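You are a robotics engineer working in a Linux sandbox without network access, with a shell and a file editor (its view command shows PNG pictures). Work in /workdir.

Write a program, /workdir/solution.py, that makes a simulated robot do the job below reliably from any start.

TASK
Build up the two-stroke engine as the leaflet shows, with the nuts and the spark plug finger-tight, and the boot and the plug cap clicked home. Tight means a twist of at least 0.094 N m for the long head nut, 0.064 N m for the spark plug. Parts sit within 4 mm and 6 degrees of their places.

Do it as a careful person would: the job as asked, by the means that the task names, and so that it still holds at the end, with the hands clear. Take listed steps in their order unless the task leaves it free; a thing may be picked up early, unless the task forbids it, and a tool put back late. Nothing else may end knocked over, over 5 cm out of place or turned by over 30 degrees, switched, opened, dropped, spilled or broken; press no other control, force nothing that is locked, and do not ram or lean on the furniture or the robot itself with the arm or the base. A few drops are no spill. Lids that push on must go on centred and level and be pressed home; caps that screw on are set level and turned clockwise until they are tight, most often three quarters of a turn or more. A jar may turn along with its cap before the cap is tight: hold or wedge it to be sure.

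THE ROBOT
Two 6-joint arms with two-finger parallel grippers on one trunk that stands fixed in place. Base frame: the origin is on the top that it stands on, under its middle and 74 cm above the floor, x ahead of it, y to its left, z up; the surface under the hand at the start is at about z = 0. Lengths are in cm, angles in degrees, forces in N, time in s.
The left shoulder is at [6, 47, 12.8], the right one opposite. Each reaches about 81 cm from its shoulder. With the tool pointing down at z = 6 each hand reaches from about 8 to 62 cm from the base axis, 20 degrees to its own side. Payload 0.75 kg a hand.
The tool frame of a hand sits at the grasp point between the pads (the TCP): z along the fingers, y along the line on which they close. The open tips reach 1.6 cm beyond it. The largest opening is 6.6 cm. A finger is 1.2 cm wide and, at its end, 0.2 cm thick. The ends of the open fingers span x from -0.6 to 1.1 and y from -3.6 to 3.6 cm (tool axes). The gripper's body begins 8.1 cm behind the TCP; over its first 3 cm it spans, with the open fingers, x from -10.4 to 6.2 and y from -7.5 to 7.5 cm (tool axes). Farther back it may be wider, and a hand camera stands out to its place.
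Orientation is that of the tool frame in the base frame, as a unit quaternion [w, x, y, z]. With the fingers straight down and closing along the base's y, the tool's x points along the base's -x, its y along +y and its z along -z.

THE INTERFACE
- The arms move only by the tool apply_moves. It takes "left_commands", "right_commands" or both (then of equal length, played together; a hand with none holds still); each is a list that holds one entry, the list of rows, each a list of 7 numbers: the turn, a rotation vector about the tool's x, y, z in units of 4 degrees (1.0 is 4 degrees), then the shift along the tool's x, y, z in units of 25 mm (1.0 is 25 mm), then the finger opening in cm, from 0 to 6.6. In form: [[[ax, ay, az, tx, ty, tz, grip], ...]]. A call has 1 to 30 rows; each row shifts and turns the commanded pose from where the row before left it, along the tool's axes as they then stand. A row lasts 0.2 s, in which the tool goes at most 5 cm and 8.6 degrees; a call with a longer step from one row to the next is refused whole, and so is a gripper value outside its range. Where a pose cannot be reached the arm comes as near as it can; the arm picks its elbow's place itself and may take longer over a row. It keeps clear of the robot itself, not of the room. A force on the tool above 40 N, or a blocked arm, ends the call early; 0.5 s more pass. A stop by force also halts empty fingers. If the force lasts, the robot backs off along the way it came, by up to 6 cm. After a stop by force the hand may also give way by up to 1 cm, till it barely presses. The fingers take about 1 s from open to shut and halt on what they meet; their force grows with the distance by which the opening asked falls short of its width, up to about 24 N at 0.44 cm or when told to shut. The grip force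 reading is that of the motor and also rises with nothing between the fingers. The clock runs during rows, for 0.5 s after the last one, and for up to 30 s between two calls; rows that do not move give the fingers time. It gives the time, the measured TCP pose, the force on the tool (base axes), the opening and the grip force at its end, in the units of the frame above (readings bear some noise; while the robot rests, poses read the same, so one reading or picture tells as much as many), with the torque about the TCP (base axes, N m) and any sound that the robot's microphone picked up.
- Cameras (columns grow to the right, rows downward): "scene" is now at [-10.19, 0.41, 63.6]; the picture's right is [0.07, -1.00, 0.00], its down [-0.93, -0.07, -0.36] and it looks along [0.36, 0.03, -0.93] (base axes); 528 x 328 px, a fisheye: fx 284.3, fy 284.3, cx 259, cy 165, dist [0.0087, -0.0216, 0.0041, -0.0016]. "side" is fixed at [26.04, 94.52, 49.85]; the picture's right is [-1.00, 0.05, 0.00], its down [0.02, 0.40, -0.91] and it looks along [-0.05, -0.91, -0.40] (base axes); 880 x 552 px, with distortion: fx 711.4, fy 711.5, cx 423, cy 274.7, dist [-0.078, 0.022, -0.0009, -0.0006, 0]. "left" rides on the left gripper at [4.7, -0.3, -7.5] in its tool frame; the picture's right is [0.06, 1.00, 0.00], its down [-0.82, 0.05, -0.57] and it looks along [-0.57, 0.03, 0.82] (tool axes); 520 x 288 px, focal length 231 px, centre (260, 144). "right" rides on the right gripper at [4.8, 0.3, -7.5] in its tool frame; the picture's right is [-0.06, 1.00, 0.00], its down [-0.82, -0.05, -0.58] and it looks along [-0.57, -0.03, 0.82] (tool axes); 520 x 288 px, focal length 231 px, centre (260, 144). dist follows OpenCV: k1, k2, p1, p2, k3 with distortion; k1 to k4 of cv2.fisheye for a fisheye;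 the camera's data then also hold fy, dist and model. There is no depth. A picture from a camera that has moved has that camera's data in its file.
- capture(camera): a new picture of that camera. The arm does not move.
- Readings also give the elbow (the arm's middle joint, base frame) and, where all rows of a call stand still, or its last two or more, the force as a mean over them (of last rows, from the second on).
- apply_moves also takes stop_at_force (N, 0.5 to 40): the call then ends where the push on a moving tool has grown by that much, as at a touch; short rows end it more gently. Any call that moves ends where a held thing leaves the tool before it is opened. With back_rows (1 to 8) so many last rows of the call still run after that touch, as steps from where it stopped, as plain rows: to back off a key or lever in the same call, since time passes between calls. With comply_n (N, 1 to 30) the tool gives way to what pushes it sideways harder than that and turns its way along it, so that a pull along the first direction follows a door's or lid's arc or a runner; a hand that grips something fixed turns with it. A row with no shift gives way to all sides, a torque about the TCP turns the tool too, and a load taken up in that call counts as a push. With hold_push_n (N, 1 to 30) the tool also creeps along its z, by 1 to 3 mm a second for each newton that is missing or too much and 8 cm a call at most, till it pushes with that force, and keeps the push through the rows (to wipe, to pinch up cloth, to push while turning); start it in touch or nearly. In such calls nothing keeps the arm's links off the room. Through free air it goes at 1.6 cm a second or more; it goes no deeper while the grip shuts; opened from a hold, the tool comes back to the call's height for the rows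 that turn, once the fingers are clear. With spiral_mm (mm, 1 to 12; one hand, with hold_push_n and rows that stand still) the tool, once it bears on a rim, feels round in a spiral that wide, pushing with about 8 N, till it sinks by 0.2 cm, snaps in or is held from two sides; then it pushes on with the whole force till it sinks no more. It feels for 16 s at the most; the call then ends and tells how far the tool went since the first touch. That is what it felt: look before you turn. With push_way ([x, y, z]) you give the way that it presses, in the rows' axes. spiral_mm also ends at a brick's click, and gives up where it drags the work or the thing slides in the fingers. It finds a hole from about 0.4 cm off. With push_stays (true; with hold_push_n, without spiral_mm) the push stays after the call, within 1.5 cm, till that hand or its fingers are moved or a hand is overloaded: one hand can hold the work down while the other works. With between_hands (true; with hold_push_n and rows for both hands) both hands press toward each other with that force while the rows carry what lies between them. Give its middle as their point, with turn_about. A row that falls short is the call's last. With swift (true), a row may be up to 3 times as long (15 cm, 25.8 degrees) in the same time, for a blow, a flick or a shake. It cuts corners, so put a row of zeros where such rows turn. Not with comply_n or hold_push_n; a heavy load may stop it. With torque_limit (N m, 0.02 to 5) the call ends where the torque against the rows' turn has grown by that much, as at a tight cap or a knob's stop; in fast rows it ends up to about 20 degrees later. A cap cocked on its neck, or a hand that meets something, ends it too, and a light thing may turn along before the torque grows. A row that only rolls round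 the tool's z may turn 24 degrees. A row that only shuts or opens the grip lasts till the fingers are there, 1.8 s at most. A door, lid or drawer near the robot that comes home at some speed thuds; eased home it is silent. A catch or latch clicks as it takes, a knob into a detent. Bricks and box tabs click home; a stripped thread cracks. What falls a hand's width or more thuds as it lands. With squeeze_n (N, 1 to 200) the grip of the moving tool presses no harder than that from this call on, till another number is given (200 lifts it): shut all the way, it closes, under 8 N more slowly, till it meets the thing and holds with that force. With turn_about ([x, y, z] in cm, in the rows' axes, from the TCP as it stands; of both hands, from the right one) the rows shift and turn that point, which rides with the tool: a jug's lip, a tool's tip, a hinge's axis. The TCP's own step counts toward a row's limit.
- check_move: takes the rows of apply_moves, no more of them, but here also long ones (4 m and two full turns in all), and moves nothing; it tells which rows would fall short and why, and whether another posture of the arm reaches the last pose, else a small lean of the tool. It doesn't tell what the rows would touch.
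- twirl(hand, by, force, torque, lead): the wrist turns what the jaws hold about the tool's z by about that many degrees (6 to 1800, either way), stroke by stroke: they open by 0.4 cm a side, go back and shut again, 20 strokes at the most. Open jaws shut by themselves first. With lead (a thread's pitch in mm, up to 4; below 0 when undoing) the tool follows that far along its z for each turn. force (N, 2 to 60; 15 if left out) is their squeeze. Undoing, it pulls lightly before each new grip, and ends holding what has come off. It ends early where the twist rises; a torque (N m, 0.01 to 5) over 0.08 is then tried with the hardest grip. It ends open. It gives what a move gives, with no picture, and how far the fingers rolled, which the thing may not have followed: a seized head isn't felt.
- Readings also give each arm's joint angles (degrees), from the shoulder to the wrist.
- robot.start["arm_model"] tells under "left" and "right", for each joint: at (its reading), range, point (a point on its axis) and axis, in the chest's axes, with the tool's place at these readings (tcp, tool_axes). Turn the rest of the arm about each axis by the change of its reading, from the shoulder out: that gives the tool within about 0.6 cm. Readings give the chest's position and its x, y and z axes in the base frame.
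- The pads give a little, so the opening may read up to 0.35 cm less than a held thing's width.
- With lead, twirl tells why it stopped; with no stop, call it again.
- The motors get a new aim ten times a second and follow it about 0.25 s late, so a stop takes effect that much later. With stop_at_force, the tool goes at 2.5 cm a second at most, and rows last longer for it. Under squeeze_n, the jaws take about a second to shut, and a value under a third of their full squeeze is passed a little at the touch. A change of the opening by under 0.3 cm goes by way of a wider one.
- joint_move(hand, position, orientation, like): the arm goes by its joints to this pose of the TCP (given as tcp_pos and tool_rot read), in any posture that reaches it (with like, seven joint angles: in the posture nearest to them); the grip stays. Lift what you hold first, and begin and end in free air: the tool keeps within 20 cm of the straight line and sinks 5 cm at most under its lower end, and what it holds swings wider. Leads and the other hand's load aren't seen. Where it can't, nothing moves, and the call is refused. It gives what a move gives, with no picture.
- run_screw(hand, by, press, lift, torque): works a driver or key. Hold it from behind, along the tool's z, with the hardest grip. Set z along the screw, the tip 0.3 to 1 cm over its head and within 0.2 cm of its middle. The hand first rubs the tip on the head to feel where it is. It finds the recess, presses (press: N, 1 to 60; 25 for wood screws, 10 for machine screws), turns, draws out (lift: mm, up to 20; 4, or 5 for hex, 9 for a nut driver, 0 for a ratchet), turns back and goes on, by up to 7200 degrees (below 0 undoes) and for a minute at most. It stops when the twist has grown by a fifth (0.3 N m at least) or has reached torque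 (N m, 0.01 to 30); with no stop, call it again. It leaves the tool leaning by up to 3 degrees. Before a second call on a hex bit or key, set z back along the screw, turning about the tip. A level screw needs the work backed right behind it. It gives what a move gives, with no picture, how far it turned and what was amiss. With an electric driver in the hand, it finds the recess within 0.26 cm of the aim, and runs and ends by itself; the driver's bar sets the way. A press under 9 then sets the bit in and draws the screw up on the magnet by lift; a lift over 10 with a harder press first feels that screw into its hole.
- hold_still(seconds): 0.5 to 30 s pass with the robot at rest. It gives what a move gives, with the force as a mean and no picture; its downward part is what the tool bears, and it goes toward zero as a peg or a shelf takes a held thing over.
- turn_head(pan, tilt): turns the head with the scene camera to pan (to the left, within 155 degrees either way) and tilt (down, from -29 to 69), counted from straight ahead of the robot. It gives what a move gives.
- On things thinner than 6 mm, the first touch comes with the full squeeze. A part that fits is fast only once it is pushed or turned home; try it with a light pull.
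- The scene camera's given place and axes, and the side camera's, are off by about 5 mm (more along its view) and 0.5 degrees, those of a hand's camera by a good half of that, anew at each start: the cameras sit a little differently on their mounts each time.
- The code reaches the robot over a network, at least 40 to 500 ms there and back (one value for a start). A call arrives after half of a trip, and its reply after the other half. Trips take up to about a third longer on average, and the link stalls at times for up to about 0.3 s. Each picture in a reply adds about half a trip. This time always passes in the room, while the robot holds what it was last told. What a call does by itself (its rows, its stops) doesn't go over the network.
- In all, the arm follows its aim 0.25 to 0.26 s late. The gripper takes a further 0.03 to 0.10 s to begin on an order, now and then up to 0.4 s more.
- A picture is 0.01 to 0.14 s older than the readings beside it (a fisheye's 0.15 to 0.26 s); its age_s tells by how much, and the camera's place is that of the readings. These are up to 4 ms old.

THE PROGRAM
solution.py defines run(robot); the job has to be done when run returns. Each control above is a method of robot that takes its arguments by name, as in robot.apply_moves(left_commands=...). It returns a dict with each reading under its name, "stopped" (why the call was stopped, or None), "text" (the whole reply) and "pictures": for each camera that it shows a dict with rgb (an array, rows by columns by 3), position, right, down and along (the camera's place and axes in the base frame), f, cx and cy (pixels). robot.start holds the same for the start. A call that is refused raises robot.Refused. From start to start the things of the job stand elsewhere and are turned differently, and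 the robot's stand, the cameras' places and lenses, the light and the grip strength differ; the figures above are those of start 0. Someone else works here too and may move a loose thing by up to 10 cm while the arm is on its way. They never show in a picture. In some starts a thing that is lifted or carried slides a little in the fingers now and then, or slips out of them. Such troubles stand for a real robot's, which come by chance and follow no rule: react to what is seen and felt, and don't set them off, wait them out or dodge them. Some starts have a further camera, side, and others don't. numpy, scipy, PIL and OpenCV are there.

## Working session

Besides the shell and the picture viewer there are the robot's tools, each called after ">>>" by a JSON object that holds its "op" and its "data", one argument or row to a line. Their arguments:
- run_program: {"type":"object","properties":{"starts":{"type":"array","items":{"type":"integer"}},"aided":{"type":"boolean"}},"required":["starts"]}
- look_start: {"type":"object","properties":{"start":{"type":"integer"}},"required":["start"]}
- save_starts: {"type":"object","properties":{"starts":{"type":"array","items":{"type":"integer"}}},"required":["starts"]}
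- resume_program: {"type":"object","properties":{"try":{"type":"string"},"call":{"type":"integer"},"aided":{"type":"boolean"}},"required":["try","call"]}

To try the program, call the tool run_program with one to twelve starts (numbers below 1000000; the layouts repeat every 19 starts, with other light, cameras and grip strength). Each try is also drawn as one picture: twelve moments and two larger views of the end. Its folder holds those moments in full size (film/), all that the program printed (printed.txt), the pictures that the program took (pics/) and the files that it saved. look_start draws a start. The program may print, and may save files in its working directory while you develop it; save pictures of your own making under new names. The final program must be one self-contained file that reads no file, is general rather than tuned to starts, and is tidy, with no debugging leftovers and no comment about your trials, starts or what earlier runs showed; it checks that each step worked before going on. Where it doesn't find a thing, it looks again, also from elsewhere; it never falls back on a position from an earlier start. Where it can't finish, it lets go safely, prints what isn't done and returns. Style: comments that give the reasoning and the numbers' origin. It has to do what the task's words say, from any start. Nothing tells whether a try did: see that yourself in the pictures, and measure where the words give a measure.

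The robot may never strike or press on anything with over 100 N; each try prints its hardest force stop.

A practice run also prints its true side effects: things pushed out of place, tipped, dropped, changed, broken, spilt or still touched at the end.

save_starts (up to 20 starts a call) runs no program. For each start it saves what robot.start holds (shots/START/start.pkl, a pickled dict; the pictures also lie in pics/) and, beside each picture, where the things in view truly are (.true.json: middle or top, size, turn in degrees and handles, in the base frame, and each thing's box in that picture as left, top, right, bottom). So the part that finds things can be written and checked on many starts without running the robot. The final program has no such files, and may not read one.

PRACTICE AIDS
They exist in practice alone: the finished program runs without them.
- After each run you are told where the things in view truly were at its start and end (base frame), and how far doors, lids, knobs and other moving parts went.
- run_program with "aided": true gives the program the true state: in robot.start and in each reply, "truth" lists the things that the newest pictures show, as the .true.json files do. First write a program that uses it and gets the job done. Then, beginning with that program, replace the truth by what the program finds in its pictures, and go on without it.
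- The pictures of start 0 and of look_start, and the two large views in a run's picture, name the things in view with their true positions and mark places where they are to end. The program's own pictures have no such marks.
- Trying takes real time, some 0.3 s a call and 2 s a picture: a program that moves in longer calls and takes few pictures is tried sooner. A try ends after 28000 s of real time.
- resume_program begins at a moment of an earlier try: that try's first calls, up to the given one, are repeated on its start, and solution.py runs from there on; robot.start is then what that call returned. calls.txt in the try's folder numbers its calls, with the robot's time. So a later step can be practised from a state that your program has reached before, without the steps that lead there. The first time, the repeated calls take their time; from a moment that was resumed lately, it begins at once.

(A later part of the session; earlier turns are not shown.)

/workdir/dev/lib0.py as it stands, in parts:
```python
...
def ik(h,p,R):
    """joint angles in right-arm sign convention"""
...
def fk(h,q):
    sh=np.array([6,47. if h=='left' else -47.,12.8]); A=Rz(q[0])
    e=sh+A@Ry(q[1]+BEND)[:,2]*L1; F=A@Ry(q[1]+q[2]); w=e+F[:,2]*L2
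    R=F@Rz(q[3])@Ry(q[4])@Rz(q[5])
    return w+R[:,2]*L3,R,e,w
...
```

```bash
cd /workdir; cat dev/lib0.py dev/model1.py dev/ba.py dev/sheet.py
```

```text
import numpy as np, pickle, cv2
from scipy.spatial.transform import Rotation as Rot
DOWN=np.diag([-1.,1,-1])
def q2R(q): return Rot.from_quat([q[1],q[2],q[3],q[0]]).as_matrix()
def Rz(a): return Rot.from_euler('z',a,degrees=True).as_matrix()
def Ry(a): return Rot.from_euler('y',a,degrees=True).as_matrix()
def Rx(a): return Rot.from_euler('x',a,degrees=True).as_matrix()
LOG=[]
class Arm:
    def __init__(s,robot,h):
        s.r=robot;s.h=h;s.last=robot.start
        s.p=np.array(robot.start[h+'_tcp_pos']);s.R=q2R(robot.start[h+'_tool_rot']);s.g=6.6
    def pose(s): return np.array(s.last[s.h+'_tcp_pos']),q2R(s.last[s.h+'_tool_rot'])
    def rows(s,p,R,g=None,step=3.,rstep=7.,hold=2):
        p=np.array(p,float); g=s.g if g is None else g
        rv=Rot.from_matrix(s.R.T@R).as_rotvec(degrees=True)
        n=max(1,int(np.ceil(max(np.linalg.norm(p-s.p)/step,np.linalg.norm(rv)/rstep))))
        rows=[];Rc=s.R
        for i in range(n):
            rows.append([*(rv/n/4),*(Rc.T@(p-s.p)/n/2.5),g]);Rc=Rc@Rot.from_rotvec(rv/n,degrees=True).as_matrix()
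        rows+= [[0]*6+[g]]*hold
        s.p,s.R,s.g=p,R,g
        return [[float(v) for v in r] for r in rows]
    def go(s,p,R=None,g=None,step=3.,rstep=7.,hold=2,**kw):
        R=s.R if R is None else R
        rows=s.rows(p,R,g,step,rstep,hold)
        for i in range(0,len(rows),30):
            s.last=s.r.apply_moves(**{s.h+'_commands':[rows[i:i+30]]},**kw)
        P,Q=s.pose()
        if 0: print(s.h,"t",s.last['clock'],'cmd',s.p.round(2),'err',(P-s.p).round(2),Rot.from_matrix(Q@s.R.T).as_rotvec(degrees=True).round(2),'F',s.last[s.h+'_wrist_force'],'g',s.last[s.h+'_grip_width'],s.last[s.h+'_grasp_force'],s.last['stopped'],list(s.last.get('pictures',{})))
        return s.last
    def snap(s,cam=None,tag=''):
        r=s.r.capture(camera=cam or s.h); LOG.append((tag,cam or s.h,r)); return r
def dump(n='log.pkl'): pickle.dump(LOG,open(n,'wb'))
L1,L2,L3,BEND=30.594,30.0,20.0,11.31
def ik(h,p,R):
    """joint angles in right-arm sign convention"""
    sh=np.array([6,47. if h=='left' else -47.,12.8]); w=np.array(p)-R[:,2]*L3-sh
    q0=np.degrees(np.arctan2(w[1],w[0])); r=np.hypot(w[0],w[1]); d=np.hypot(r,w[2])
    if d>L1+L2-0.15: return None
    a=np.degrees(np.arctan2(r,w[2])); b=np.degrees(np.arccos((L1**2+d*d-L2**2)/(2*L1*d))); c=np.degrees(np.arccos((L2**2+d*d-L1**2)/(2*L2*d)))
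    q1=a-b-BEND; q3=a+c-q1
    M=(Rz(q0)@Ry(q1+q3)).T@R
    q5=np.degrees(np.arccos(M[2,2])); q4=np.degrees(np.arctan2(M[1,2],M[0,2]))
    N=(Rz(q4)@Ry(q5)).T@M; q6=np.degrees(np.arctan2(N[1,0],N[0,0]))
    q=np.array([q0,q1,q3,q4,q5,q6])
    if not(-104<q1<70 and 2<q3<178 and q5<126 and abs(q4)<175 and abs(q6)<175): return None
    return q
CAMP=np.array([4.75,0,-7.5]); CAMA=34.9
def look(target,az,tilt,dist,up=8.):
    """tool pose: camera looks toward azimuth az, tool leaning forward by tilt; target up deg toward tool z from the optical axis"""
    R=Rz(az)@Ry(-tilt)@DOWN
    a=np.radians(CAMA-up); d=R@np.array([-np.sin(a),0,np.cos(a)])
    return np.array(target)-d*dist-R@CAMP,R
def fk(h,q):
    sh=np.array([6,47. if h=='left' else -47.,12.8]); A=Rz(q[0])
    e=sh+A@Ry(q[1]+BEND)[:,2]*L1; F=A@Ry(q[1]+q[2]); w=e+F[:,2]*L2
    R=F@Rz(q[3])@Ry(q[4])@Rz(q[5])
    return w+R[:,2]*L3,R,e,w
def spheres(h,q,g=6.6):
    p,R,e,w=fk(h,q); S=[]
    for s in(-1,1):
        for z,r,o in((1.0,.7,.1),(0,.8,.3),(-1.5,1.1,.6),(-3.5,1.6,1),(-6,2.2,1.5)): S.append([0.2,s*(g/2+o),z,r])
    for y in(-6,-3,0,3,6): S+= [[0,y,-10,2.8]]
    S+=[[4.7,0,-9,2.],[-5,0,-11,2.5],[-8.5,0,-10.5,2.6],[0,0,-14,4],[0,0,-18,4]]
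    S=np.array(S); P=p+S[:,:3]@R.T; r=S[:,3]
    t=np.linspace(0,1,7)[:,None]
    return np.vstack([P,e+(w-e)*t]),np.r_[r,[3.5]*7]
BOX=[]
def addbox(c,size,R=np.eye(3)): BOX.append((np.array(c,float),np.array(size,float)/2,R))
def clear(h,q,g=6.6):
    P,r=spheres(h,q,g); d=(P[:,2]-0.9-r).min()
    for c,hs,R in BOX:
        a=np.abs((P-c)@R)-hs; d=min(d,(np.linalg.norm(np.maximum(a,0),axis=1)+np.minimum(a.max(1),0)-r).min())
    return d
def world(truth,eng):
    BOX.clear(); e=np.array([*eng,0.])
    for t in truth:
        if t['name']=='crankcase': continue
        z0,z1=t['foot_top_z']; s=t['size'] if t['tilt']<30 else [max(t['size'])]*3
        addbox([*t['centre'][:2],z1/2],[s[0],s[1],z1],Rz(t['yaw']))
    addbox(e+[0,0,11.05],[5,5.6,22.1]); addbox(e+[-.8,0,5.5],[10,9,11]); addbox(e+[0,0,4.4],[7,22,8.8])
    addbox(e+[29.5,-3.5,11],[32,45,2],Ry(-52)); addbox([-5,0,32],[6,6,66],Ry(-9)); addbox([0,0,3],[10,10,6]); addbox(e+[55,0,50],[10,300,200])
    for y in(-47,47): addbox([6,y,6],[16,16,14])
def segok(h,a,b,m):
    n=int(np.abs(a-b).max()/3)+2
    return all(clear(h,a+(b-a)*t)>m for t in np.linspace(0,1,n))
def plan(h,a,b,m=1.5):
    m=min(m,clear(h,a)-.3,clear(h,b)-.3)
    if segok(h,a,b,m): return [b]
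    rng=np.random.default_rng(0)
    def lift(q,dz):
        p,R,_,_=fk(h,q); r=ik(h,p+[0,0,dz],R)
        if r is None: r=q+[0,-dz*1.5,dz*.5,0,0,0]
        return r
    for dz in(5,10,15,20):
        c,d=lift(a,dz),lift(b,dz)
        if segok(h,a,c,m) and segok(h,d,b,m) and segok(h,c,d,m): return [c,d,b]
    for i in range(300):
        c=(a+b)/2+rng.normal(size=6)*[15,25,25,15,20,20]
        if -100<c[1]<65 and 15<c[2]<170 and 10<c[4]<124 and abs(c[5])<174 and segok(h,a,c,m) and segok(h,c,b,m): return [c,b]
def travel(s,p,R,g=None):
    b=ik(s.h,p,R)
    if b is None: print('no ik',p); return False
    if clear(s.h,b)<1.: print('blocked',p,clear(s.h,b)); return False
    a=ik(s.h,s.p,s.R); path=plan(s.h,a,b)
    if path is None: print('no path'); return False
    rows=[]
    for b in path:
        n=int(np.abs(a-b).max()/3)+1
        pts=[fk(s.h,a+(b-a)*t)[:2] for t in np.linspace(0,1,n+1)]
        i=0
        while i<n:
            j=i+1
            while j<n and np.linalg.norm(pts[j+1][0]-pts[i][0])<4 and Rot.from_matrix(pts[i][1].T@pts[j+1][1]).magnitude()<np.radians(8): j+=1
            rows+=s.rows(*pts[j],g,4.5,8.4,0); i=j
        a=b
    rows+=[[0]*6+[s.g]]*2
    for i in range(0,len(rows),30):
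        s.last=s.r.apply_moves(**{s.h+'_commands':[rows[i:i+30]]})
        if s.last['stopped']: print('STOP',s.last['stopped']); s.p,s.R=s.pose(); return False
    P,Q=s.pose()
    if np.linalg.norm(P-s.p)>2.5: print('LOST',P,s.p); s.p,s.R=s.pose()
    return True
Arm.travel=travel
def shot(s,tag=''):
    r=s.r.capture(camera=s.h)
    LOG.append(dict(tag=tag,hand=s.h,pic=r['pictures'][s.h],truth=r.get('truth'),read={k:v for k,v in s.last.items() if k not in('pictures','truth','text')},cmd=(s.p.copy(),s.R.copy(),s.g)))
Arm.shot=shot
def studs(P): return [(x*P('sx',2.1),y*P('sy',2.4)) for x in(-1,1) for y in(-1,1)]
def crank(P):
    pz=P('plate_z',1.5); dz=P('deck_z',11.2); ix=P('in_x',2.3); iz=P('in_z',8.7); px=P('pk_x',1.5); p0=P('pk0',7.1); p1=P('pk1',9.6); cz=P('case_z',6.); pf=P('pk_floor',5.6)
    S=[box(-6.5,6.5,-11,11,.9,pz,'navy'),box(-P('deck_x',2.9),P('deck_x',2.9),-P('deck_y',3.3),P('deck_y',3.3),8,dz,'alu'),
    rod(P('case_r',4.5),-P('case_x',3.6),P('case_x',3.6),'alu',(0,cz),axis=0,sides=32),rod(P('fly_r',3.7),P('fly0',-5.5),P('fly1',-3.9),'brass',(0,cz),axis=0,sides=32),
    rod(P('gear_r',2.9),-P('gear_x',3.3),P('gear_x',3.3),'alu',(P('gear_y',-7.2),P('gear_z',4.5)),axis=0,sides=32),
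    box(-ix,ix,3,p0,pz,iz,'alu'),box(-ix,ix,p1,P('in_y',10.5),pz,iz,'alu'),box(-ix,-px,p0,p1,pz,iz,'alu'),box(px,ix,p0,p1,pz,iz,'alu'),box(-px,px,p0,p1,pz,pf,'alu'),
    rod(P('pis_r',1.8),P('pis0',12),P('pis1',15.7),'alu',sides=32),rod(P('mouth_r',2.),dz-.1,dz+.01,'black',sides=32)]
    S+=[rod(P('stud_r',.3),dz,P('stud_z',22.1),'steel',s,sides=16) for s in studs(P)]
    S+=[rod(P('bolt_r',.58),pz,P('bolt_z',1.8),'steel',(x*P('bolt_x',5.2),y*P('bolt_y',9.7)),sides=12) for x in(-1,1) for y in(-1,1)]
    return S
def bench(P):
    a,b,c,z=P('st_a',6.7),P('st_b',7.9),P('st_c',5),P('st_z',1.5); d,e,f=P('st_d',11.2),P('st_e',12.4),P('st_f',3.2)
    S=[box(P('mat_x0',-12),P('mat_x1',14),P('mat_y0',-37.5),P('mat_y1',37.5),0,.9,'mat'),box(-b,-a,-c,c,.9,z,'wood'),box(a,b,-c,c,.9,z,'wood'),box(-f,f,d,e,.9,z,'wood'),box(-f,f,-e,-d,.9,z,'wood')]
    h0,h1,hz=P('h_x0',-7.5),P('h_x1',-4.5),P('h_z',3.4)
    S+=[box(h0,h1,P('h_y0',18.6),P('h_y1',19.4),.9,hz,'wood'),box(h0,h1,P('h_y2',21.9),P('h_y3',22.7),.9,hz,'wood')]
    rx,ry=P('ring_x',5.5),P('ring_y',-28)
    S+=[rod(P('ring_r',1.2),.9,P('ring_z',2.3),'wood',(rx,ry),bores=[(rx,ry,P('ring_b',.65))])]
    S+=[rod(P('post_r',.45),.9,1.8,'wood',(-7.5,-17.5-5*i),sides=16) for i in range(4)]
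    S+=[rod(P('pin_r',.25),1.8,P('pin_z',2.25),'wood',(-7.5,-17.5-5*i),sides=16) for i in range(4)]
    return S
def washer(P): return [rod(P('w_r',.75),0,P('w_t',.3),'brass',bores=[(0,0,P('w_b',.35))])]
def green(P): return [plate(P('g_w',5.8),P('g_l',7),P('g_c',.6),0,P('g_t',.2),'green',bores=[(0,0,P('g_b',1.95))]+[(x,y,P('g_h',.38)) for x,y in studs(P)])]
def copper(P): return [plate(P('c_w',5.8),P('c_l',6.6),P('c_c',.6),0,P('c_t',.2),'copper',bores=[(0,0,P('c_b',1.95))]+[(x,y,P('c_h',.38)) for x,y in studs(P)])]
def barrel(P):
    bo=[(0,0,P('b_b',1.9))]+[(x,y,P('b_h',.38)) for x,y in studs(P)]
    S=[plate(P('b_w',5.8),P('b_l',6.8),P('b_c',.6),P('b_f',6.1),6.6,'alu',bores=bo),plate(5.8,P('b_l0',7),.6,0,P('b_f0',.6),'iron',bores=bo)]
    for i in range(6):
        z=P('fin_z',5.5)-i*P('fin_p',.8); S.append(plate(5.8,P('fin_l',10.4),P('fin_c',1.),z-P('fin_t',.25),z,'iron',bores=bo))
    S.append(rod(2.4,.3,6.3,'iron',bores=bo[:1],edged=False))
    ez=P('ex_z',2.6)
    S.append(Solid([(x,y,z) for x,z in ring(P('ex_r',1.1),24,0,ez) for y in(-3,-6.3)],'rust')); S.append(Solid([(x,y,z) for x,z in ring(P('ex_R',1.3),24,0,ez) for y in(P('ex_y0',-6.3),P('ex_y1',-6.8))],'rust'))
    return S
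def head(P):
    bo=[(0,0,P('hd_b',.62))]+[(x,y,P('hd_h',.38)) for x,y in studs(P)]; z=P('hd_z',1.2)
    S=[plate(P('hd_w',5.8),P('hd_l',10.4),P('hd_c',1.),0,z,'alu',bores=bo),rod(P('hd_R',1.0),z,P('hd_pz',2.8),'alu',bores=bo[:1])]
    S+=[rod(P('hd_r',.72),z,P('hd_bz',2.8),'alu',b[:2],bores=[b]) for b in bo[1:]]
    t=P('hf_t',.1); fz=P('hf_z',2.7); fw=P('hf_w',2.7)
    for s in(-1,1):
        for k,y in(('hf1',1.25),('hf3',3.6),('hf4',4.2),('hf5',4.8)): y=s*P(k,y); S.append(box(-fw,fw,y-t,y+t,z,fz,'alu'))
        y=s*P('sy',2.4); S.append(box(-1.4,1.4,y-t,y+t,z,fz,'alu')); y=s*P('hf0',.42)
        S+=[box(.9,fw,y-t,y+t,z,fz,'alu'),box(-fw,-.9,y-t,y+t,z,fz,'alu')]
    return S
def reed(P):
    a,b,z0,z1=P('r_x',2.2),P('r_y',2.3),P('r_z0',2.6),P('r_z1',3.5); wx,wy,wt=P('r_wx',1.4),P('r_wy',1.1),P('r_wt',.15); r=P('r_r',1.05); z=P('r_top',4.8)
    return [box(-a,a,-b,b,z0,z1,'blue'),lathe([(r,z1),(r,z-.2),(r-.2,z)],'blue'),Solid([(x*wx,y*w,h) for x in(-1,1) for y in(-1,1) for w,h in((wy,z0),(wy,P('r_wz',2.)),(wt,0))],'blue')]
def boot(P):
    bo=[(0,0,P('bt_b',1.1))]
    return [rod(P('bt_r',1.55),0,3.2,'rubber',bores=bo),rod(P('bt_R',1.6),P('bt_0',2.2),P('bt_1',2.9),'steel',bores=bo)]
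def plug(P):
    z0,z1,z2,z3,z4=P('p0',1.1),P('p1',1.4),P('p2',1.9),P('p3',2.8),P('p4',5.8)
    return [rod(P('p_t',.6),0,z0,'steel'),rod(P('p_s',.9),z0,z1,'steel'),rod(P('p_n',.7),z1,z2,'steel'),rod(P('p_h',.92),z2,z3,'steel',sides=6),rod(P('p_i',.55),z3,z4,'white'),rod(P('p_k',.27),z4,P('p5',6.7),'steel',sides=16)]
def cap(P):
    r=P('k_r',.93); z=P('k_z',4.4); t=P('k_t',5.3)
    return [lathe([(r,0)]+[(r*np.cos(a),z+(t-z)*np.sin(a)) for a in np.radians([0,25,50,75])],'red')]
def nut(P): return [rod(P('n_r',.75),0,P('n_z',2.2),'steel',sides=6)]
import sys,pickle,time,json
exec(open('src/a_geometry.py').read()); exec(open('src/b_vision.py').read()); exec(open('dev/model0.py').read())
np.set_printoptions(suppress=True,linewidth=200,precision=2)
def q2R(q): return Rotation.from_quat([q[1],q[2],q[3],q[0]]).as_matrix()
def draw(view,items,sc=1.8,crop=None,gam=.75):
    im=(255*(view.rgb[:,:,::-1]/255.)**gam).astype(np.uint8); x0=y0=0
    if crop: x0,y0,x1,y1=crop; im=im[y0:y1,x0:x1]
    im=cv2.resize(im,None,fx=sc,fy=sc,interpolation=cv2.INTER_CUBIC)
    for j,(sh,T) in enumerate(items):
        o=Outline(view,sh,T,items[:j]+items[j+1:],limit=5000)
        for u,v in (o.seen(T)[1]-(x0,y0)+.5)*sc-.5:
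            u,v=int(round(u)),int(round(v))
            if 0<=u and 0<=v: im[v:v+1+(sc<2.5)*0,u:u+2]=[(255,0,255),(0,255,255),(255,255,0),(0,0,255)][j%4]
    return im
def sheet(ims,cols,f='dev/v.png'):
    ims=list(ims)
    while len(ims)%cols: ims.append(ims[0]*0)
    cv2.imwrite(f,np.vstack([np.hstack(ims[i:i+cols]) for i in range(0,len(ims),cols)]))
import sys,pickle,cv2,numpy as np
# sheet.py log.pkl i,j,k  scale cols x0 y0 x1 y1
L=pickle.load(open(sys.argv[1],'rb')); idx=[]
for t in sys.argv[2].split(','):
    if '-' in t: a,b=t.split('-'); idx+=list(range(int(a),int(b)+1))
    else: idx.append(int(t))
sc=float(sys.argv[3]); cols=int(sys.argv[4]); x0,y0,x1,y1=map(int,sys.argv[5:9]) if len(sys.argv)>5 else (0,0,520,288)
ims=[]
for i in idx:
    im=L[i]['pic']['rgb'][y0:y1,x0:x1,::-1]
    im=(255*(im/255.)**0.75).astype(np.uint8)
    im=np.ascontiguousarray(cv2.resize(im[::-1,::-1],None,fx=sc,fy=sc,interpolation=cv2.INTER_CUBIC))
    cv2.putText(im,f"{i} {L[i]['tag']}",(5,18),0,.55,(0,255,255),1); ims.append(im)
while len(ims)%cols: ims.append(ims[0]*0)
cv2.imwrite('dev/v.png',np.vstack([np.hstack(ims[i:i+cols]) for i in range(0,len(ims),cols)]))
```

View /workdir/start0/pics/000_scene.png

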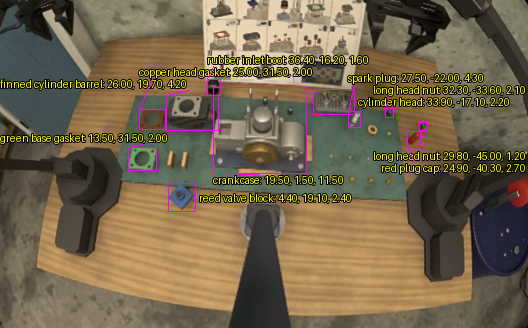

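View /workdir/start0/pics/000_side.png

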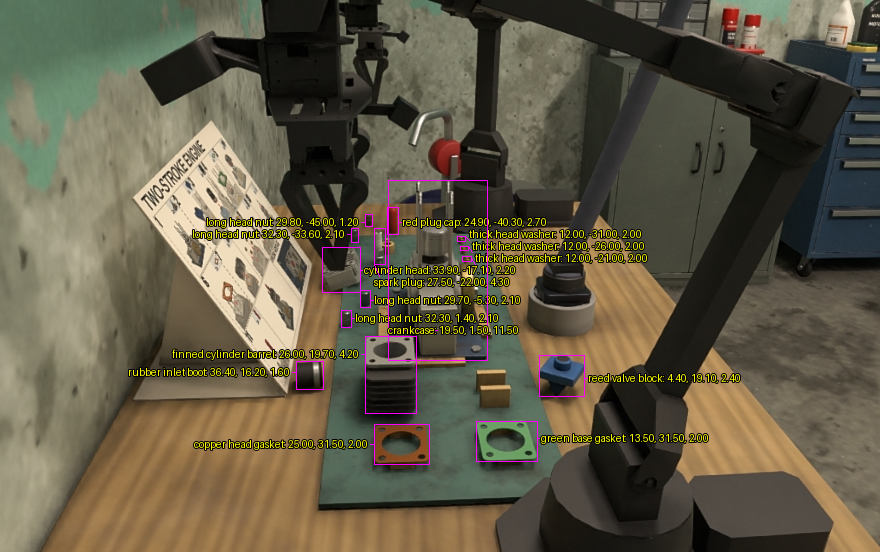

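```bash
cd /workdir; cat dev/ba2.py dev/e3.py; python -c "
import pickle
d=pickle.load(open('dev/ba0.pkl','rb'))
print(type(d), [type(x) for x in d] if not isinstance(d,dict) else d.keys())
import json
print(json.dumps(json.load(open('shots/0/pics/000_scene.true.json')))[:3500])
"
```

```text
# bundle adjustment with shape parameters
import copy
_Solid=Solid
class Rec(_Solid):
    base=None;n=0
    def __init__(s,points,paint,bores=(),edged=True):
        if Rec.base is None: _Solid.__init__(s,points,paint,bores,edged); s.raw=np.array(points,float); Rec.made.append(s); return
        b=Rec.base[Rec.n]; Rec.n+=1; s.__dict__.update(b.__dict__); pts=np.array(points,float); s.same=np.abs(pts-b.raw).max()<1e-12 and np.array_equal(bores,b.bores)
        class H: pass
        s.hull=H(); s.hull.points=pts; s.hull.simplices=b.hull.simplices; s.hull.neighbors=b.hull.neighbors; s.hull.equations=b.hull.equations
        s.bores=bores; s.low,s.high=pts.min(0),pts.max(0); s.b=b
    def edges(s,step):
        if hasattr(s,'b') and s.same: return s.b.cache
        r=_Solid.edges(s,step)
        if not hasattr(s,'b'): s.cache=r
        return r
Solid=Rec
class Par(dict):
    def __call__(s,k,v): return s.setdefault(k,v)
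def build(fn,P,step,free=True):
    Rec.base=None;Rec.made=[]; sh=Shape(fn(P),step); base=Rec.made; D={}
    for k in (P if free else []):
        Q=Par(P); Q[k]+=1e-5; Rec.base=base; Rec.n=0
        ss=fn(Q)
        if all(s.same for s in ss): continue
        e=np.vstack([s.edges(step) for s in ss if s.edged])[:,:3]
        if len(e)==len(sh.edge): D[k]=(e-sh.edge)/1e-5
        else: print('topology',k)
    Rec.base=None
    return sh,D
def adjust(views,cams,cam0,bodies,P,reach,camcov,parsig=.5,occl=None,fixed=()):
    """views: dict id->View; cams: id->camera pose; bodies: name->dict(fn,step,T,T0,sig,views)"""
    B={n:build(b['fn'],P,b['step']) for n,b in bodies.items()}
    keys=[k for k in P if k not in fixed]; ids=list(views); bn=list(bodies)
    N=6*len(ids)+6*len(bn)+len(keys); H=np.zeros((N,N)); g=np.zeros(N); tot=[0,0]; pb=6*len(ids); pk=pb+6*len(bn)
    for a,i in enumerate(ids):
        v=views[i]; C=inv(cams[i]); items={n:(B[n][0],C@bodies[n]['T']) for n in bn}
        for bi,n in enumerate(bn):
            sh,T=items[n]; b=bodies[n]
            if b.get('views') is not None and i not in b['views']: continue
            o=Outline(v,sh,T,[x for m,x in items.items() if m!=n]+occl(i),limit=2500)
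            if len(o.points)<5: continue
            gap,w,J=o.misfit(T,reach); w=w/(1+(gap/(.4*reach))**2)**2
            Jb=J@np.kron(np.eye(2),C[:3,:3])
            Jc=J@np.array([slight(inv(nudged(cams[i],1e-4*e))@b['T'],T) for e in np.eye(6)]).T/1e-4
            cols=list(range(6*a,6*a+6))+list(range(pb+6*bi,pb+6*bi+6)); Js=[Jc,Jb]; Jl=J[:,:3]@T[:3,:3]
            for k,d in B[n][1].items():
                if k in keys: cols.append(pk+keys.index(k)); Js.append((Jl*d[o.index]).sum(1)[:,None])
            Jf=np.hstack(Js); H[np.ix_(cols,cols)]+=Jf.T@(Jf*w[:,None]); g[cols]+=Jf.T@(w*gap); tot[0]+=(w*gap**2).sum(); tot[1]+=w.sum()
        m,I=camcov(i); s=slice(6*a,6*a+6); H[s,s]+=I; g[s]-=I@offset(cams[i],m)
    for bi,n in enumerate(bn):
        b=bodies[n]; I=np.diag(1/np.array(b['sig'])**2); s=slice(pb+6*bi,pb+6*bi+6); H[s,s]+=I; g[s]-=I@offset(b['T'],b['T0'])
    for j,k in enumerate(keys): H[pk+j,pk+j]+=1/parsig**2
    d=np.linalg.solve(H,g); sd=np.sqrt(np.diag(np.linalg.inv(H)))
    for a,i in enumerate(ids): cams[i]=nudged(cams[i],d[6*a:6*a+6])
    for bi,n in enumerate(bn): bodies[n]['T']=nudged(bodies[n]['T'],d[pb+6*bi:pb+6*bi+6])
    for j,k in enumerate(keys): P[k]+=d[pk+j]
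    print('reach',reach,'rms',np.sqrt(tot[0]/tot[1]).round(3),'w',round(tot[1]),flush=True)
    return {n:B[n][0] for n in bn},dict(zip(keys,sd[pk:]))
def run(robot):
    A={h:Arm(robot,h) for h in('left','right')}; l,r=A['left'],A['right']
    for a in(l,r): a.R=DOWN.copy()
    T=robot.start['truth']; g=[t for t in T if t['name'].startswith('green')][0]['centre']; eng=(g[0]+6,g[1]-30)
    world(T,eng); first=eng[0]<30
    l.travel([28,45,30],DOWN); r.travel([25,-45,30],DOWN)
    def around(a,tag,t,L):
        for az,tilt,dist in L:
            if a.travel(*look(t,az,tilt,dist)): a.shot(f'{tag} {az} {tilt}')
    def find(n): return [t for t in T if n in t['name']]
    if first:
        around(l,'reed',find('reed')[0]['centre'],[(-90,-25,15),(-120,20,15),(-30,20,15),(30,10,15),(170,10,16)])
        around(l,'boot',find('boot')[0]['centre'],[(-45,-30,15),(-70,10,15)])
        around(l,'barrel',find('barrel')[0]['centre'],[(-30,10,17),(-80,20,17),(0,35,19)])
        around(r,'plug',find('plug')[0]['centre'],[(90,-30,13),(40,0,14),(100,20,14)])
        # fingers against the leaflet / wood
        l.travel(*look([eng[0]+29,5,12],-30,15,17))
        for o in(6.6,5,3,1.5,0,6.6):
            l.go(l.p,g=o,hold=6); l.shot(f'finger {o}')
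        l.travel([28,45,30],DOWN)
        r.travel(*look([eng[0]+29,-12,12],30,15,17))
        for o in(6.6,5,3,1.5,0,6.6):
            r.go(r.p,g=o,hold=6); r.shot(f'finger {o}')
        # the right hand seen by the left
        l.travel([25,22,30],Rz(-90)@Ry(-50)@DOWN)
        for yaw,tilt in((0,0),(90,0),(180,0),(45,0),(-90,0)):
            if r.travel([25,-12,27],Rz(yaw)@DOWN): l.shot(f'hand {yaw}'); LOG[-1]['other']=r.pose(); print(yaw,r.last['right_joint angles'])
    else:
        around(r,'nut',[t for t in find('nut') if t['tilt']>50][0]['centre'],[(90,-30,13),(40,0,13),(120,10,13),(70,25,14)])
        l.travel([eng[0],eng[1]+8,27],Rz(-90)@Ry(-35)@DOWN); p0=l.p.copy()
        def rd(tag): P,Q=l.pose(); q=ik('left',P,Q); qc=ik('left',l.p,l.R); LOG.append(dict(tag=tag,P=P,Q=Q,cmd=(l.p.copy(),l.R.copy()),read=l.last['left_joint angles'],F=l.last['left_wrist_force'],Tq=l.last['left_ft_torque'])); print(tag,(l.p-p0).round(2),(P-p0).round(2),(q-qc).round(2),l.last['left_wrist_force'])
        def mv(ps,tag,hold=1):
            rows=[]
            for p in ps: rows+=l.rows(p,l.R,hold=0)
            l.last=robot.apply_moves(left_commands=[rows+[[0]*6+[6.6]]*hold]); rd(tag)
        rd('arrived')
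        for s in(1,3,8): l.last=robot.hold_still(seconds=s); rd(f'still {s}')
        for ax in range(3):
            for d in [.1]*8+[-.1]*12+[.1]*4: mv([l.p+np.eye(3)[ax]*d],f'ax{ax}')
        for k in range(4):
            mv([p0+np.random.default_rng(k).normal(size=3)],'away')
            q0=ik('left',p0,l.R); R0=l.R.copy(); rows=[]
            for i,amp in enumerate([1.5,1.2,.95,.75,.6,.45,.33,.22,.12,0]):
                p,R,_,_=fk('left',q0+amp*(-1)**i*np.array([.5,-.7,1,1,1,1])); rows+=l.rows(p,R,step=5,rstep=8.5,hold=k%2)
            l.last=robot.apply_moves(left_commands=[rows]); rd('dither')
    dump()
<class 'tuple'> [<class 'dict'>, <class 'dict'>, <class 'dict'>]
{"time_s": 0.0, "things": [{"name": "green base gasket", "centre": [13.5, 31.5, 2.0], "size": [7.0, 5.8, 0.2], "yaw": -90.0, "tilt": 0, "foot_top_z": [1.9, 2.1], "box": [128, 147, 156, 170]}, {"name": "finned cylinder barrel", "centre": [26.0, 19.7, 4.2], "size": [12.0, 5.8, 6.6], "yaw": -90.0, "tilt": 0, "foot_top_z": [0.9, 7.5], "box": [166, 95, 218, 130]}, {"name": "copper head gasket", "centre": [25.0, 31.5, 2.0], "size": [6.6, 5.8, 0.2], "yaw": -90.0, "tilt": 0, "foot_top_z": [1.9, 2.1], "box": [139, 109, 165, 129]}, {"name": "cylinder head", "centre": [33.9, -17.1, 2.2], "size": [10.4, 5.8, 2.8], "yaw": 92.0, "tilt": 17, "foot_top_z": [0.0, 4.5], "box": [313, 89, 354, 114]}, {"name": "thick head washer", "centre": [12.0, -21.0, 2.0], "size": [1.5, 1.5, 0.3], "yaw": -90.0, "tilt": 0, "foot_top_z": [1.8, 2.1]}, {"name": "thick head washer", "centre": [12.0, -26.0, 2.0], "size": [1.5, 1.5, 0.3], "yaw": -90.0, "tilt": 0, "foot_top_z": [1.8, 2.1]}, {"name": "thick head washer", "centre": [12.0, -31.0, 2.0], "size": [1.5, 1.5, 0.3], "yaw": -90.0, "tilt": 0, "foot_top_z": [1.8, 2.1]}, {"name": "reed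 valve block", "centre": [4.4, 19.1, 2.4], "size": [4.6, 4.4, 4.8], "yaw": -33.0, "tilt": 0, "foot_top_z": [0.0, 4.8], "box": [168, 183, 195, 211]}, {"name": "long head nut", "centre": [29.7, -5.3, 2.1], "size": [1.3, 1.5, 2.3], "yaw": -34.0, "tilt": 0, "foot_top_z": [0.9, 3.2]}, {"name": "long head nut", "centre": [32.3, -33.6, 2.1], "size": [1.3, 1.5, 2.3], "yaw": -28.0, "tilt": 0, "foot_top_z": [0.9, 3.2], "box": [385, 108, 393, 117]}, {"name": "long head nut", "centre": [32.3, 1.4, 2.1], "size": [1.3, 1.5, 2.3], "yaw": 21.0, "tilt": 0, "foot_top_z": [0.9, 3.2]}, {"name": "long head nut", "centre": [29.8, -45.0, 1.2], "size": [1.3, 1.5, 2.3], "yaw": -26.0, "tilt": 0, "foot_top_z": [0.0, 2.3], "box": [419, 122, 427, 130]}, {"name": "spark plug", "centre": [27.5, -22.0, 4.3], "size": [1.9, 1.9, 6.7], "yaw": -5.0, "tilt": 0, "foot_top_z": [0.9, 7.6], "box": [348, 111, 360, 127]}, {"name": "red plug cap", "centre": [24.9, -40.3, 2.7], "size": [1.9, 1.9, 5.3], "yaw": -144.0, "tilt": 0, "foot_top_z": [0.0, 5.3], "box": [407, 131, 421, 145]}, {"name": "rubber inlet boot", "centre": [36.4, 16.2, 1.6], "size": [3.3, 3.1, 3.2], "yaw": 97.0, "tilt": 90, "foot_top_z": [-0.7, 3.8], "box": [207, 79, 220, 95]}, {"name": "crankcase", "centre": [19.5, 1.5, 11.5], "size": [22.0, 13.0, 21.2], "yaw": -90.0, "tilt": 0, "foot_top_z": [0.9, 22.1], "box": [213, 87, 306, 173]}]}
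```

```bash
cd /workdir; cat > dev/t.py <<'E'
exec(open('dev/lib0.py').read())
np.set_printoptions(suppress=True,linewidth=200,precision=2)
L=[e for e in pickle.load(open('runs/005_start13/log.pkl','rb')) if 'P' in e]
def jac(h,q):
    p,R,_,_=fk(h,q); J=np.zeros((6,6))
    for i in range(6):
        d=q.copy(); d[i]+=1e-4; p2,R2,_,_=fk(h,d); J[:3,i]=(p2-p)/100/np.radians(1e-4); J[3:,i]=Rot.from_matrix(R2@R.T).as_rotvec()/np.radians(1e-4)
    return J
A=[];B=[];q0=None
for e in L:
    q=ik('left',e['P'],e['Q']); qc=ik('left',*e['cmd']); tau=jac('left',q).T@np.r_[e['F'],e['Tq']]
    r=np.array(e['read'])[[0,1,3,4,5,6]]*[-1,1,1,-1,1,-1]
    if q0 is None: q0=r
    print(e['tag'].ljust(8),'cmd',qc-q0,'q',q-q0,'rd',r-q0,'tau',tau)
    A.append(qc-r);B.append(tau)
A=np.array(A);B=np.array(B)
for j in range(6):
    c=np.polyfit(A[:,j],B[:,j],1); print(j,c,np.std(B[:,j]-np.polyval(c,A[:,j]))/abs(c[0]))
E
python dev/t.py | cut -c1-200 | awk 'NR<=54 || NR>84'
```

```text
arrived  cmd [-0.52 -0.3   0.6  -0.24 -2.02  0.48] q [ 0.01 -0.09  0.08 -0.1  -0.04 -0.04] rd [0. 0. 0. 0. 0. 0.] tau [-0.7   0.68  2.39  0.29  1.46 -0.11]
still 1  cmd [-0.52 -0.3   0.6  -0.24 -2.02  0.48] q [-0.05 -0.06 -0.03  0.   -0.01 -0.06] rd [ 0.   0.  -0.1  0.   0.   0. ] tau [ 0.01  0.63  1.81  0.44  1.05 -0.1 ]
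still 3  cmd [-0.52 -0.3   0.6  -0.24 -2.02  0.48] q [ 0.02 -0.1   0.01 -0.16 -0.06  0.05] rd [ 0.   0.  -0.1  0.   0.   0. ] tau [-0.07  0.28  1.36  0.31  0.86 -0.09]
still 8  cmd [-0.52 -0.3   0.6  -0.24 -2.02  0.48] q [-0.08 -0.02 -0.18  0.   -0.03 -0.11] rd [-0.1  0.1 -0.2 -0.1 -0.1  0.1] tau [-0.39  0.22  0.86  0.05  0.57 -0.08]
ax0      cmd [-0.43 -0.15  0.42 -0.27 -1.95  0.56] q [-0.08  0.   -0.25  0.01  0.   -0.14] rd [-0.1  0.1 -0.3 -0.1 -0.1  0.1] tau [-0.66  0.23  1.61  0.04  1.08 -0.14]
ax0      cmd [-0.33  0.01  0.23 -0.29 -1.88  0.63] q [-0.09  0.06 -0.24  0.   -0.06 -0.11] rd [-0.1  0.2 -0.3 -0.1 -0.1  0.1] tau [-0.77  0.66  3.14  0.43  1.92 -0.12]
ax0      cmd [-0.24  0.16  0.05 -0.32 -1.81  0.7 ] q [-0.02  0.27 -0.33 -0.17  0.09  0.31] rd [-0.1  0.3 -0.3 -0.1  0.   0.2] tau [-1.25  1.    3.37  0.32  1.94 -0.07]
ax0      cmd [-0.14  0.31 -0.13 -0.34 -1.74  0.77] q [-0.01  0.42 -0.52 -0.17  0.12  0.31] rd [-0.1  0.5 -0.6 -0.1  0.1  0.2] tau [-1.13  0.85  3.37  0.37  1.99 -0.1 ]
ax0      cmd [-0.05  0.47 -0.32 -0.37 -1.66  0.84] q [ 0.01  0.46 -0.59 -0.17  0.17  0.31] rd [ 0.   0.5 -0.7 -0.1  0.1  0.3] tau [-1.24  0.81  3.27  0.31  1.95 -0.1 ]
ax0      cmd [ 0.05  0.62 -0.5  -0.39 -1.59  0.91] q [ 0.11  0.68 -0.78 -0.2   0.19  0.41] rd [ 0.1  0.8 -0.9 -0.1  0.2  0.3] tau [-1.38  0.67  3.32  0.25  2.09 -0.11]
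ax0      cmd [ 0.14  0.78 -0.69 -0.42 -1.52  0.98] q [ 0.23  0.81 -0.96 -0.23  0.28  0.5 ] rd [ 0.2  0.9 -1.  -0.2  0.3  0.4] tau [-1.14  1.18  3.72  0.44  2.08 -0.08]
ax0      cmd [ 0.23  0.94 -0.88 -0.44 -1.45  1.05] q [ 0.37  1.09 -1.28 -0.26  0.39  0.61] rd [ 0.3  1.2 -1.4 -0.2  0.4  0.5] tau [-1.04  0.87  3.52  0.41  2.11 -0.14]
ax0      cmd [ 0.14  0.78 -0.69 -0.42 -1.52  0.98] q [ 0.39  1.12 -1.35 -0.26  0.44  0.6 ] rd [ 0.3  1.2 -1.4 -0.2  0.4  0.5] tau [-0.55  0.83  2.29  0.34  1.31 -0.07]
ax0      cmd [ 0.05  0.62 -0.5  -0.39 -1.59  0.91] q [ 0.4   1.14 -1.41 -0.26  0.48  0.59] rd [ 0.3  1.2 -1.4 -0.2  0.4  0.5] tau [-0.74  0.35  1.28 -0.03  0.8  -0.08]
ax0      cmd [-0.05  0.47 -0.32 -0.37 -1.66  0.84] q [ 0.4   1.14 -1.41 -0.26  0.48  0.59] rd [ 0.3  1.2 -1.4 -0.2  0.4  0.6] tau [-0.35  0.19  0.01 -0.16 -0.02 -0.03]
ax0      cmd [-0.14  0.31 -0.13 -0.34 -1.74  0.77] q [ 0.4   1.14 -1.41 -0.26  0.48  0.59] rd [ 0.3  1.2 -1.4 -0.2  0.4  0.6] tau [ 0.47  0.03 -0.92 -0.05 -0.6  -0.01]
ax0      cmd [-0.24  0.16  0.05 -0.32 -1.81  0.7 ] q [ 0.4   1.07 -1.3  -0.29  0.33  0.65] rd [ 0.3  1.2 -1.4 -0.2  0.3  0.6] tau [ 0.55 -0.17 -2.16 -0.32 -1.4  -0.04]
ax0      cmd [-0.33  0.01  0.23 -0.29 -1.88  0.63] q [ 0.39  1.11 -1.12 -0.3   0.09  0.59] rd [ 0.3  1.2 -1.2 -0.2  0.   0.6] tau [ 1.28 -0.52 -2.95 -0.23 -1.84  0.02]
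ax0      cmd [-0.43 -0.15  0.42 -0.27 -1.95  0.56] q [ 0.09  0.99 -0.69 -0.26 -0.19  0.6 ] rd [ 0.1  1.1 -0.8 -0.2 -0.2  0.6] tau [ 1.25 -0.02 -3.14 -0.25 -2.21  0.06]
ax0      cmd [-0.52 -0.3   0.6  -0.24 -2.02  0.48] q [ 0.08  0.89 -0.69 -0.24 -0.09  0.54] rd [ 0.   1.  -0.8 -0.2 -0.2  0.6] tau [ 1.6  -0.05 -3.37 -0.19 -2.43  0.05]
ax0      cmd [-0.62 -0.46  0.78 -0.22 -2.09  0.41] q [-0.11  0.7  -0.58 -0.17 -0.12  0.32] rd [-0.1  0.8 -0.6 -0.2 -0.2  0.4] tau [ 1.13 -0.24 -3.28 -0.31 -2.22  0.13]
ax0      cmd [-0.71 -0.61  0.96 -0.19 -2.16  0.33] q [-0.12  0.66 -0.51 -0.17 -0.14  0.33] rd [-0.1  0.8 -0.6 -0.2 -0.2  0.4] tau [ 1.49 -0.05 -3.11 -0.11 -2.2   0.12]
ax0      cmd [-0.81 -0.76  1.14 -0.16 -2.23  0.26] q [-0.24  0.52 -0.25 -0.16 -0.31  0.28] rd [-0.3  0.6 -0.3 -0.2 -0.3  0.4] tau [ 1.42 -0.08 -3.23 -0.2  -2.26  0.1 ]
ax0      cmd [-0.91 -0.91  1.32 -0.14 -2.3   0.18] q [-0.36  0.21  0.01 -0.14 -0.44  0.18] rd [-0.4  0.3 -0.1 -0.1 -0.3  0.2] tau [ 1.02 -0.02 -2.77 -0.21 -1.94  0.1 ]
ax0      cmd [-0.81 -0.76  1.14 -0.16 -2.23  0.26] q [-0.41  0.18  0.05 -0.13 -0.46  0.14] rd [-0.4  0.3 -0.1 -0.1 -0.3  0.2] tau [ 0.41  0.   -1.41 -0.17 -1.    0.06]
ax0      cmd [-0.71 -0.61  0.96 -0.19 -2.16  0.33] q [-0.41  0.18  0.05 -0.13 -0.46  0.14] rd [-0.4  0.3 -0.1 -0.1 -0.3  0.2] tau [ 0.45  0.2  -0.69  0.   -0.67  0.05]
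ax0      cmd [-0.62 -0.46  0.78 -0.22 -2.09  0.41] q [-0.42  0.21 -0.03 -0.09 -0.31  0.08] rd [-0.4  0.3 -0.1 -0.1 -0.3  0.2] tau [-0.2   0.7   0.48  0.05 -0.08  0.  ]
ax0      cmd [-0.52 -0.3   0.6  -0.24 -2.02  0.48] q [-0.42  0.22 -0.11 -0.08 -0.11  0.17] rd [-0.4  0.3 -0.1 -0.1 -0.2  0.2] tau [-0.38  0.71  1.38  0.22  0.57  0.01]
ax1      cmd [-0.39 -0.42  0.73 -0.29 -1.98  0.61] q [-0.35  0.18 -0.03 -0.24 -0.2   0.3 ] rd [-0.4  0.3 -0.1 -0.1 -0.2  0.2] tau [-0.59  0.76  1.43  0.13  0.6   0.  ]
ax1      cmd [-0.26 -0.53  0.86 -0.33 -1.93  0.74] q [-0.41  0.19 -0.1  -0.08 -0.09  0.17] rd [-0.4  0.3 -0.2 -0.1 -0.1  0.2] tau [-0.4   0.75  0.77 -0.02  0.11 -0.1 ]
ax1      cmd [-0.13 -0.64  1.   -0.38 -1.88  0.87] q [-0.05  0.19 -0.14 -0.15  0.07  0.32] rd [-0.1  0.3 -0.2 -0.1  0.   0.3] tau [-0.55  0.35 -0.07 -0.24 -0.28 -0.1 ]
ax1      cmd [ 0.   -0.75  1.13 -0.42 -1.83  1.01] q [ 0.06  0.19 -0.13 -0.19  0.13  0.42] rd [ 0.1  0.3 -0.2 -0.2  0.   0.4] tau [ 0.05  0.29 -1.04 -0.2  -0.99 -0.13]
ax1      cmd [ 0.13 -0.86  1.26 -0.47 -1.79  1.14] q [ 0.16  0.18 -0.12 -0.21  0.17  0.51] rd [ 0.1  0.3 -0.1 -0.2  0.1  0.5] tau [ 0.7   0.31 -2.13 -0.21 -1.84 -0.11]
ax1      cmd [ 0.27 -0.97  1.39 -0.51 -1.74  1.27] q [ 0.24  0.18 -0.12 -0.24  0.21  0.58] rd [ 0.2  0.2 -0.1 -0.2  0.1  0.6] tau [ 0.17  0.06 -2.03 -0.4  -1.59 -0.13]
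ax1      cmd [ 0.4  -1.09  1.52 -0.55 -1.69  1.4 ] q [ 0.23  0.1   0.05 -0.22  0.09  0.46] rd [ 0.2  0.2  0.  -0.2  0.1  0.6] tau [ 0.58 -0.01 -2.9  -0.45 -2.2  -0.09]
ax1      cmd [ 0.53 -1.2   1.65 -0.6  -1.64  1.53] q [ 0.56  0.02  0.2  -0.35  0.23  0.96] rd [ 0.5  0.1  0.2 -0.3  0.1  1. ] tau [ 0.79 -0.58 -3.66 -0.59 -2.51 -0.11]
ax1      cmd [ 0.4  -1.09  1.52 -0.55 -1.69  1.4 ] q [ 0.58 -0.02  0.26 -0.36  0.21  0.99] rd [ 0.6  0.1  0.2 -0.3  0.1  1. ] tau [ 0.24  0.16 -1.73 -0.28 -1.37 -0.08]
ax1      cmd [ 0.27 -0.97  1.39 -0.51 -1.74  1.27] q [ 0.59 -0.03  0.28 -0.36  0.22  1.  ] rd [ 0.6  0.1  0.2 -0.4  0.2  1. ] tau [ 0.67  0.78 -1.38 -0.03 -1.49  0.05]
ax1      cmd [ 0.13 -0.86  1.26 -0.47 -1.79  1.14] q [ 0.58 -0.04  0.28 -0.36  0.23  0.98] rd [ 0.6  0.1  0.2 -0.4  0.2  1. ] tau [ 0.38  0.74  0.02  0.18 -0.41  0.03]
ax1      cmd [ 0.   -0.75  1.13 -0.42 -1.83  1.01] q [ 0.58 -0.04  0.24 -0.35  0.26  0.96] rd [ 0.6  0.1  0.2 -0.4  0.2  1. ] tau [ 0.24  1.04  0.78  0.34 -0.01  0.1 ]
ax1      cmd [-0.13 -0.64  1.   -0.38 -1.88  0.87] q [ 0.52 -0.04  0.2  -0.33  0.27  0.89] rd [ 0.5  0.   0.2 -0.3  0.2  0.9] tau [-0.09  0.93  1.52  0.36  0.66  0.11]
ax1      cmd [-0.26 -0.53  0.86 -0.33 -1.93  0.74] q [ 0.39 -0.06  0.18 -0.27  0.19  0.59] rd [ 0.4  0.   0.1 -0.3  0.2  0.7] tau [-0.27  1.37  3.18  0.73  1.66  0.15]
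ax1      cmd [-0.39 -0.42  0.73 -0.29 -1.98  0.61] q [ 0.2  -0.09  0.17 -0.26  0.07  0.59] rd [ 0.2  0.   0.1 -0.3  0.1  0.7] tau [-0.22  0.76  1.84  0.43  1.08  0.13]
ax1      cmd [-0.52 -0.3   0.6  -0.24 -2.02  0.48] q [ 0.14 -0.06  0.05 -0.23  0.11  0.49] rd [ 0.2  0.   0.  -0.2  0.1  0.6] tau [-0.4   1.19  3.24  0.68  1.88  0.14]
ax1      cmd [-0.65 -0.19  0.46 -0.2  -2.07  0.35] q [-0.1  -0.06  0.07 -0.18 -0.12  0.31] rd [-0.1  0.1 -0.1 -0.2 -0.1  0.4] tau [-0.48  1.1   3.72  0.76  2.29  0.15]
ax1      cmd [-0.78 -0.07  0.33 -0.15 -2.11  0.22] q [-0.11 -0.02 -0.02 -0.17 -0.09  0.27] rd [-0.1  0.1 -0.1 -0.2 -0.1  0.4] tau [-0.31  1.06  3.34  0.71  2.01  0.11]
ax1      cmd [-0.91  0.04  0.19 -0.11 -2.16  0.09] q [-0.3   0.17 -0.3  -0.1  -0.1   0.06] rd [-0.3  0.3 -0.4 -0.1 -0.1  0.2] tau [-0.59  0.87  3.51  0.62  2.23  0.11]
ax1      cmd [-1.04  0.15  0.06 -0.06 -2.2  -0.04] q [-0.3   0.33 -0.47 -0.1  -0.08  0.05] rd [-0.3  0.4 -0.6 -0.1 -0.1  0.1] tau [-0.62  0.72  3.62  0.63  2.36  0.1 ]
ax1      cmd [-0.91  0.04  0.19 -0.11 -2.16  0.09] q [-0.28  0.34 -0.48 -0.17 -0.17  0.19] rd [-0.3  0.5 -0.6 -0.1 -0.1  0.1] tau [0.05 0.28 1.36 0.37 0.95 0.08]
ax1      cmd [-0.78 -0.07  0.33 -0.15 -2.11  0.22] q [-0.29  0.35 -0.52 -0.16 -0.16  0.17] rd [-0.3  0.5 -0.6 -0.1 -0.1  0.1] tau [-0.34  0.39  1.53  0.25  0.94  0.04]
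ax1      cmd [-0.65 -0.19  0.46 -0.2  -2.07  0.35] q [-0.29  0.35 -0.52 -0.16 -0.16  0.17] rd [-0.3  0.5 -0.6 -0.1 -0.1  0.1] tau [-0.18 -0.03 -0.18 -0.14 -0.1  -0.03]
ax1      cmd [-0.52 -0.3   0.6  -0.24 -2.02  0.48] q [-0.29  0.35 -0.52 -0.16 -0.16  0.17] rd [-0.3  0.5 -0.6 -0.1 -0.1  0.1] tau [-0.12 -0.08 -0.71 -0.25 -0.51 -0.04]
ax2      cmd [-0.52 -0.3   0.4  -0.21 -1.85  0.38] q [-0.31  0.35 -0.55 -0.09  0.1   0.14] rd [-0.3  0.5 -0.6 -0.1  0.1  0.1] tau [-0.29  0.84  0.66  0.09  0.01  0.04]
ax2      cmd [-0.52 -0.29  0.21 -0.18 -1.69  0.28] q [-0.27  0.35 -0.56 -0.19  0.27  0.15] rd [-0.3  0.5 -0.7 -0.1  0.3  0.1] tau [-0.58  0.88  1.91  0.25  0.89  0.02]
0 [-0.77 -0.28] 0.838959768688502
1 [0.7  0.88] 0.8974247665735375
2 [-5.61  5.96] 0.1493353245862391
3 [0.94 0.25] 0.35031259676515414
4 [0.69 1.44] 2.025528547169444
5 [-0.31  0.07] 0.11445961128893777
```

```bash
cd /workdir; python - <<'E'
import pickle,cv2,numpy as np
L=pickle.load(open('runs/005_start10/log.pkl','rb'))
ims=[]
for i in (11,13,15,17,18,20):
    im=L[i]['pic']['rgb'][:,:,::-1]; im=(255*(im/255.)**0.55).astype(np.uint8)
    im=cv2.resize(im,None,fx=1.9,fy=1.9,interpolation=cv2.INTER_CUBIC); cv2.putText(im,f"{i} {L[i]['tag']} {L[i]['read'][L[i]['hand']+'_grip_width']}",(5,18),0,.55,(0,255,255),1); ims.append(im)
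cv2.imwrite('dev/v.png',np.vstack([np.hstack(ims[i:i+2]) for i in (0,2,4)]))
E
```

```text
(no output)
```

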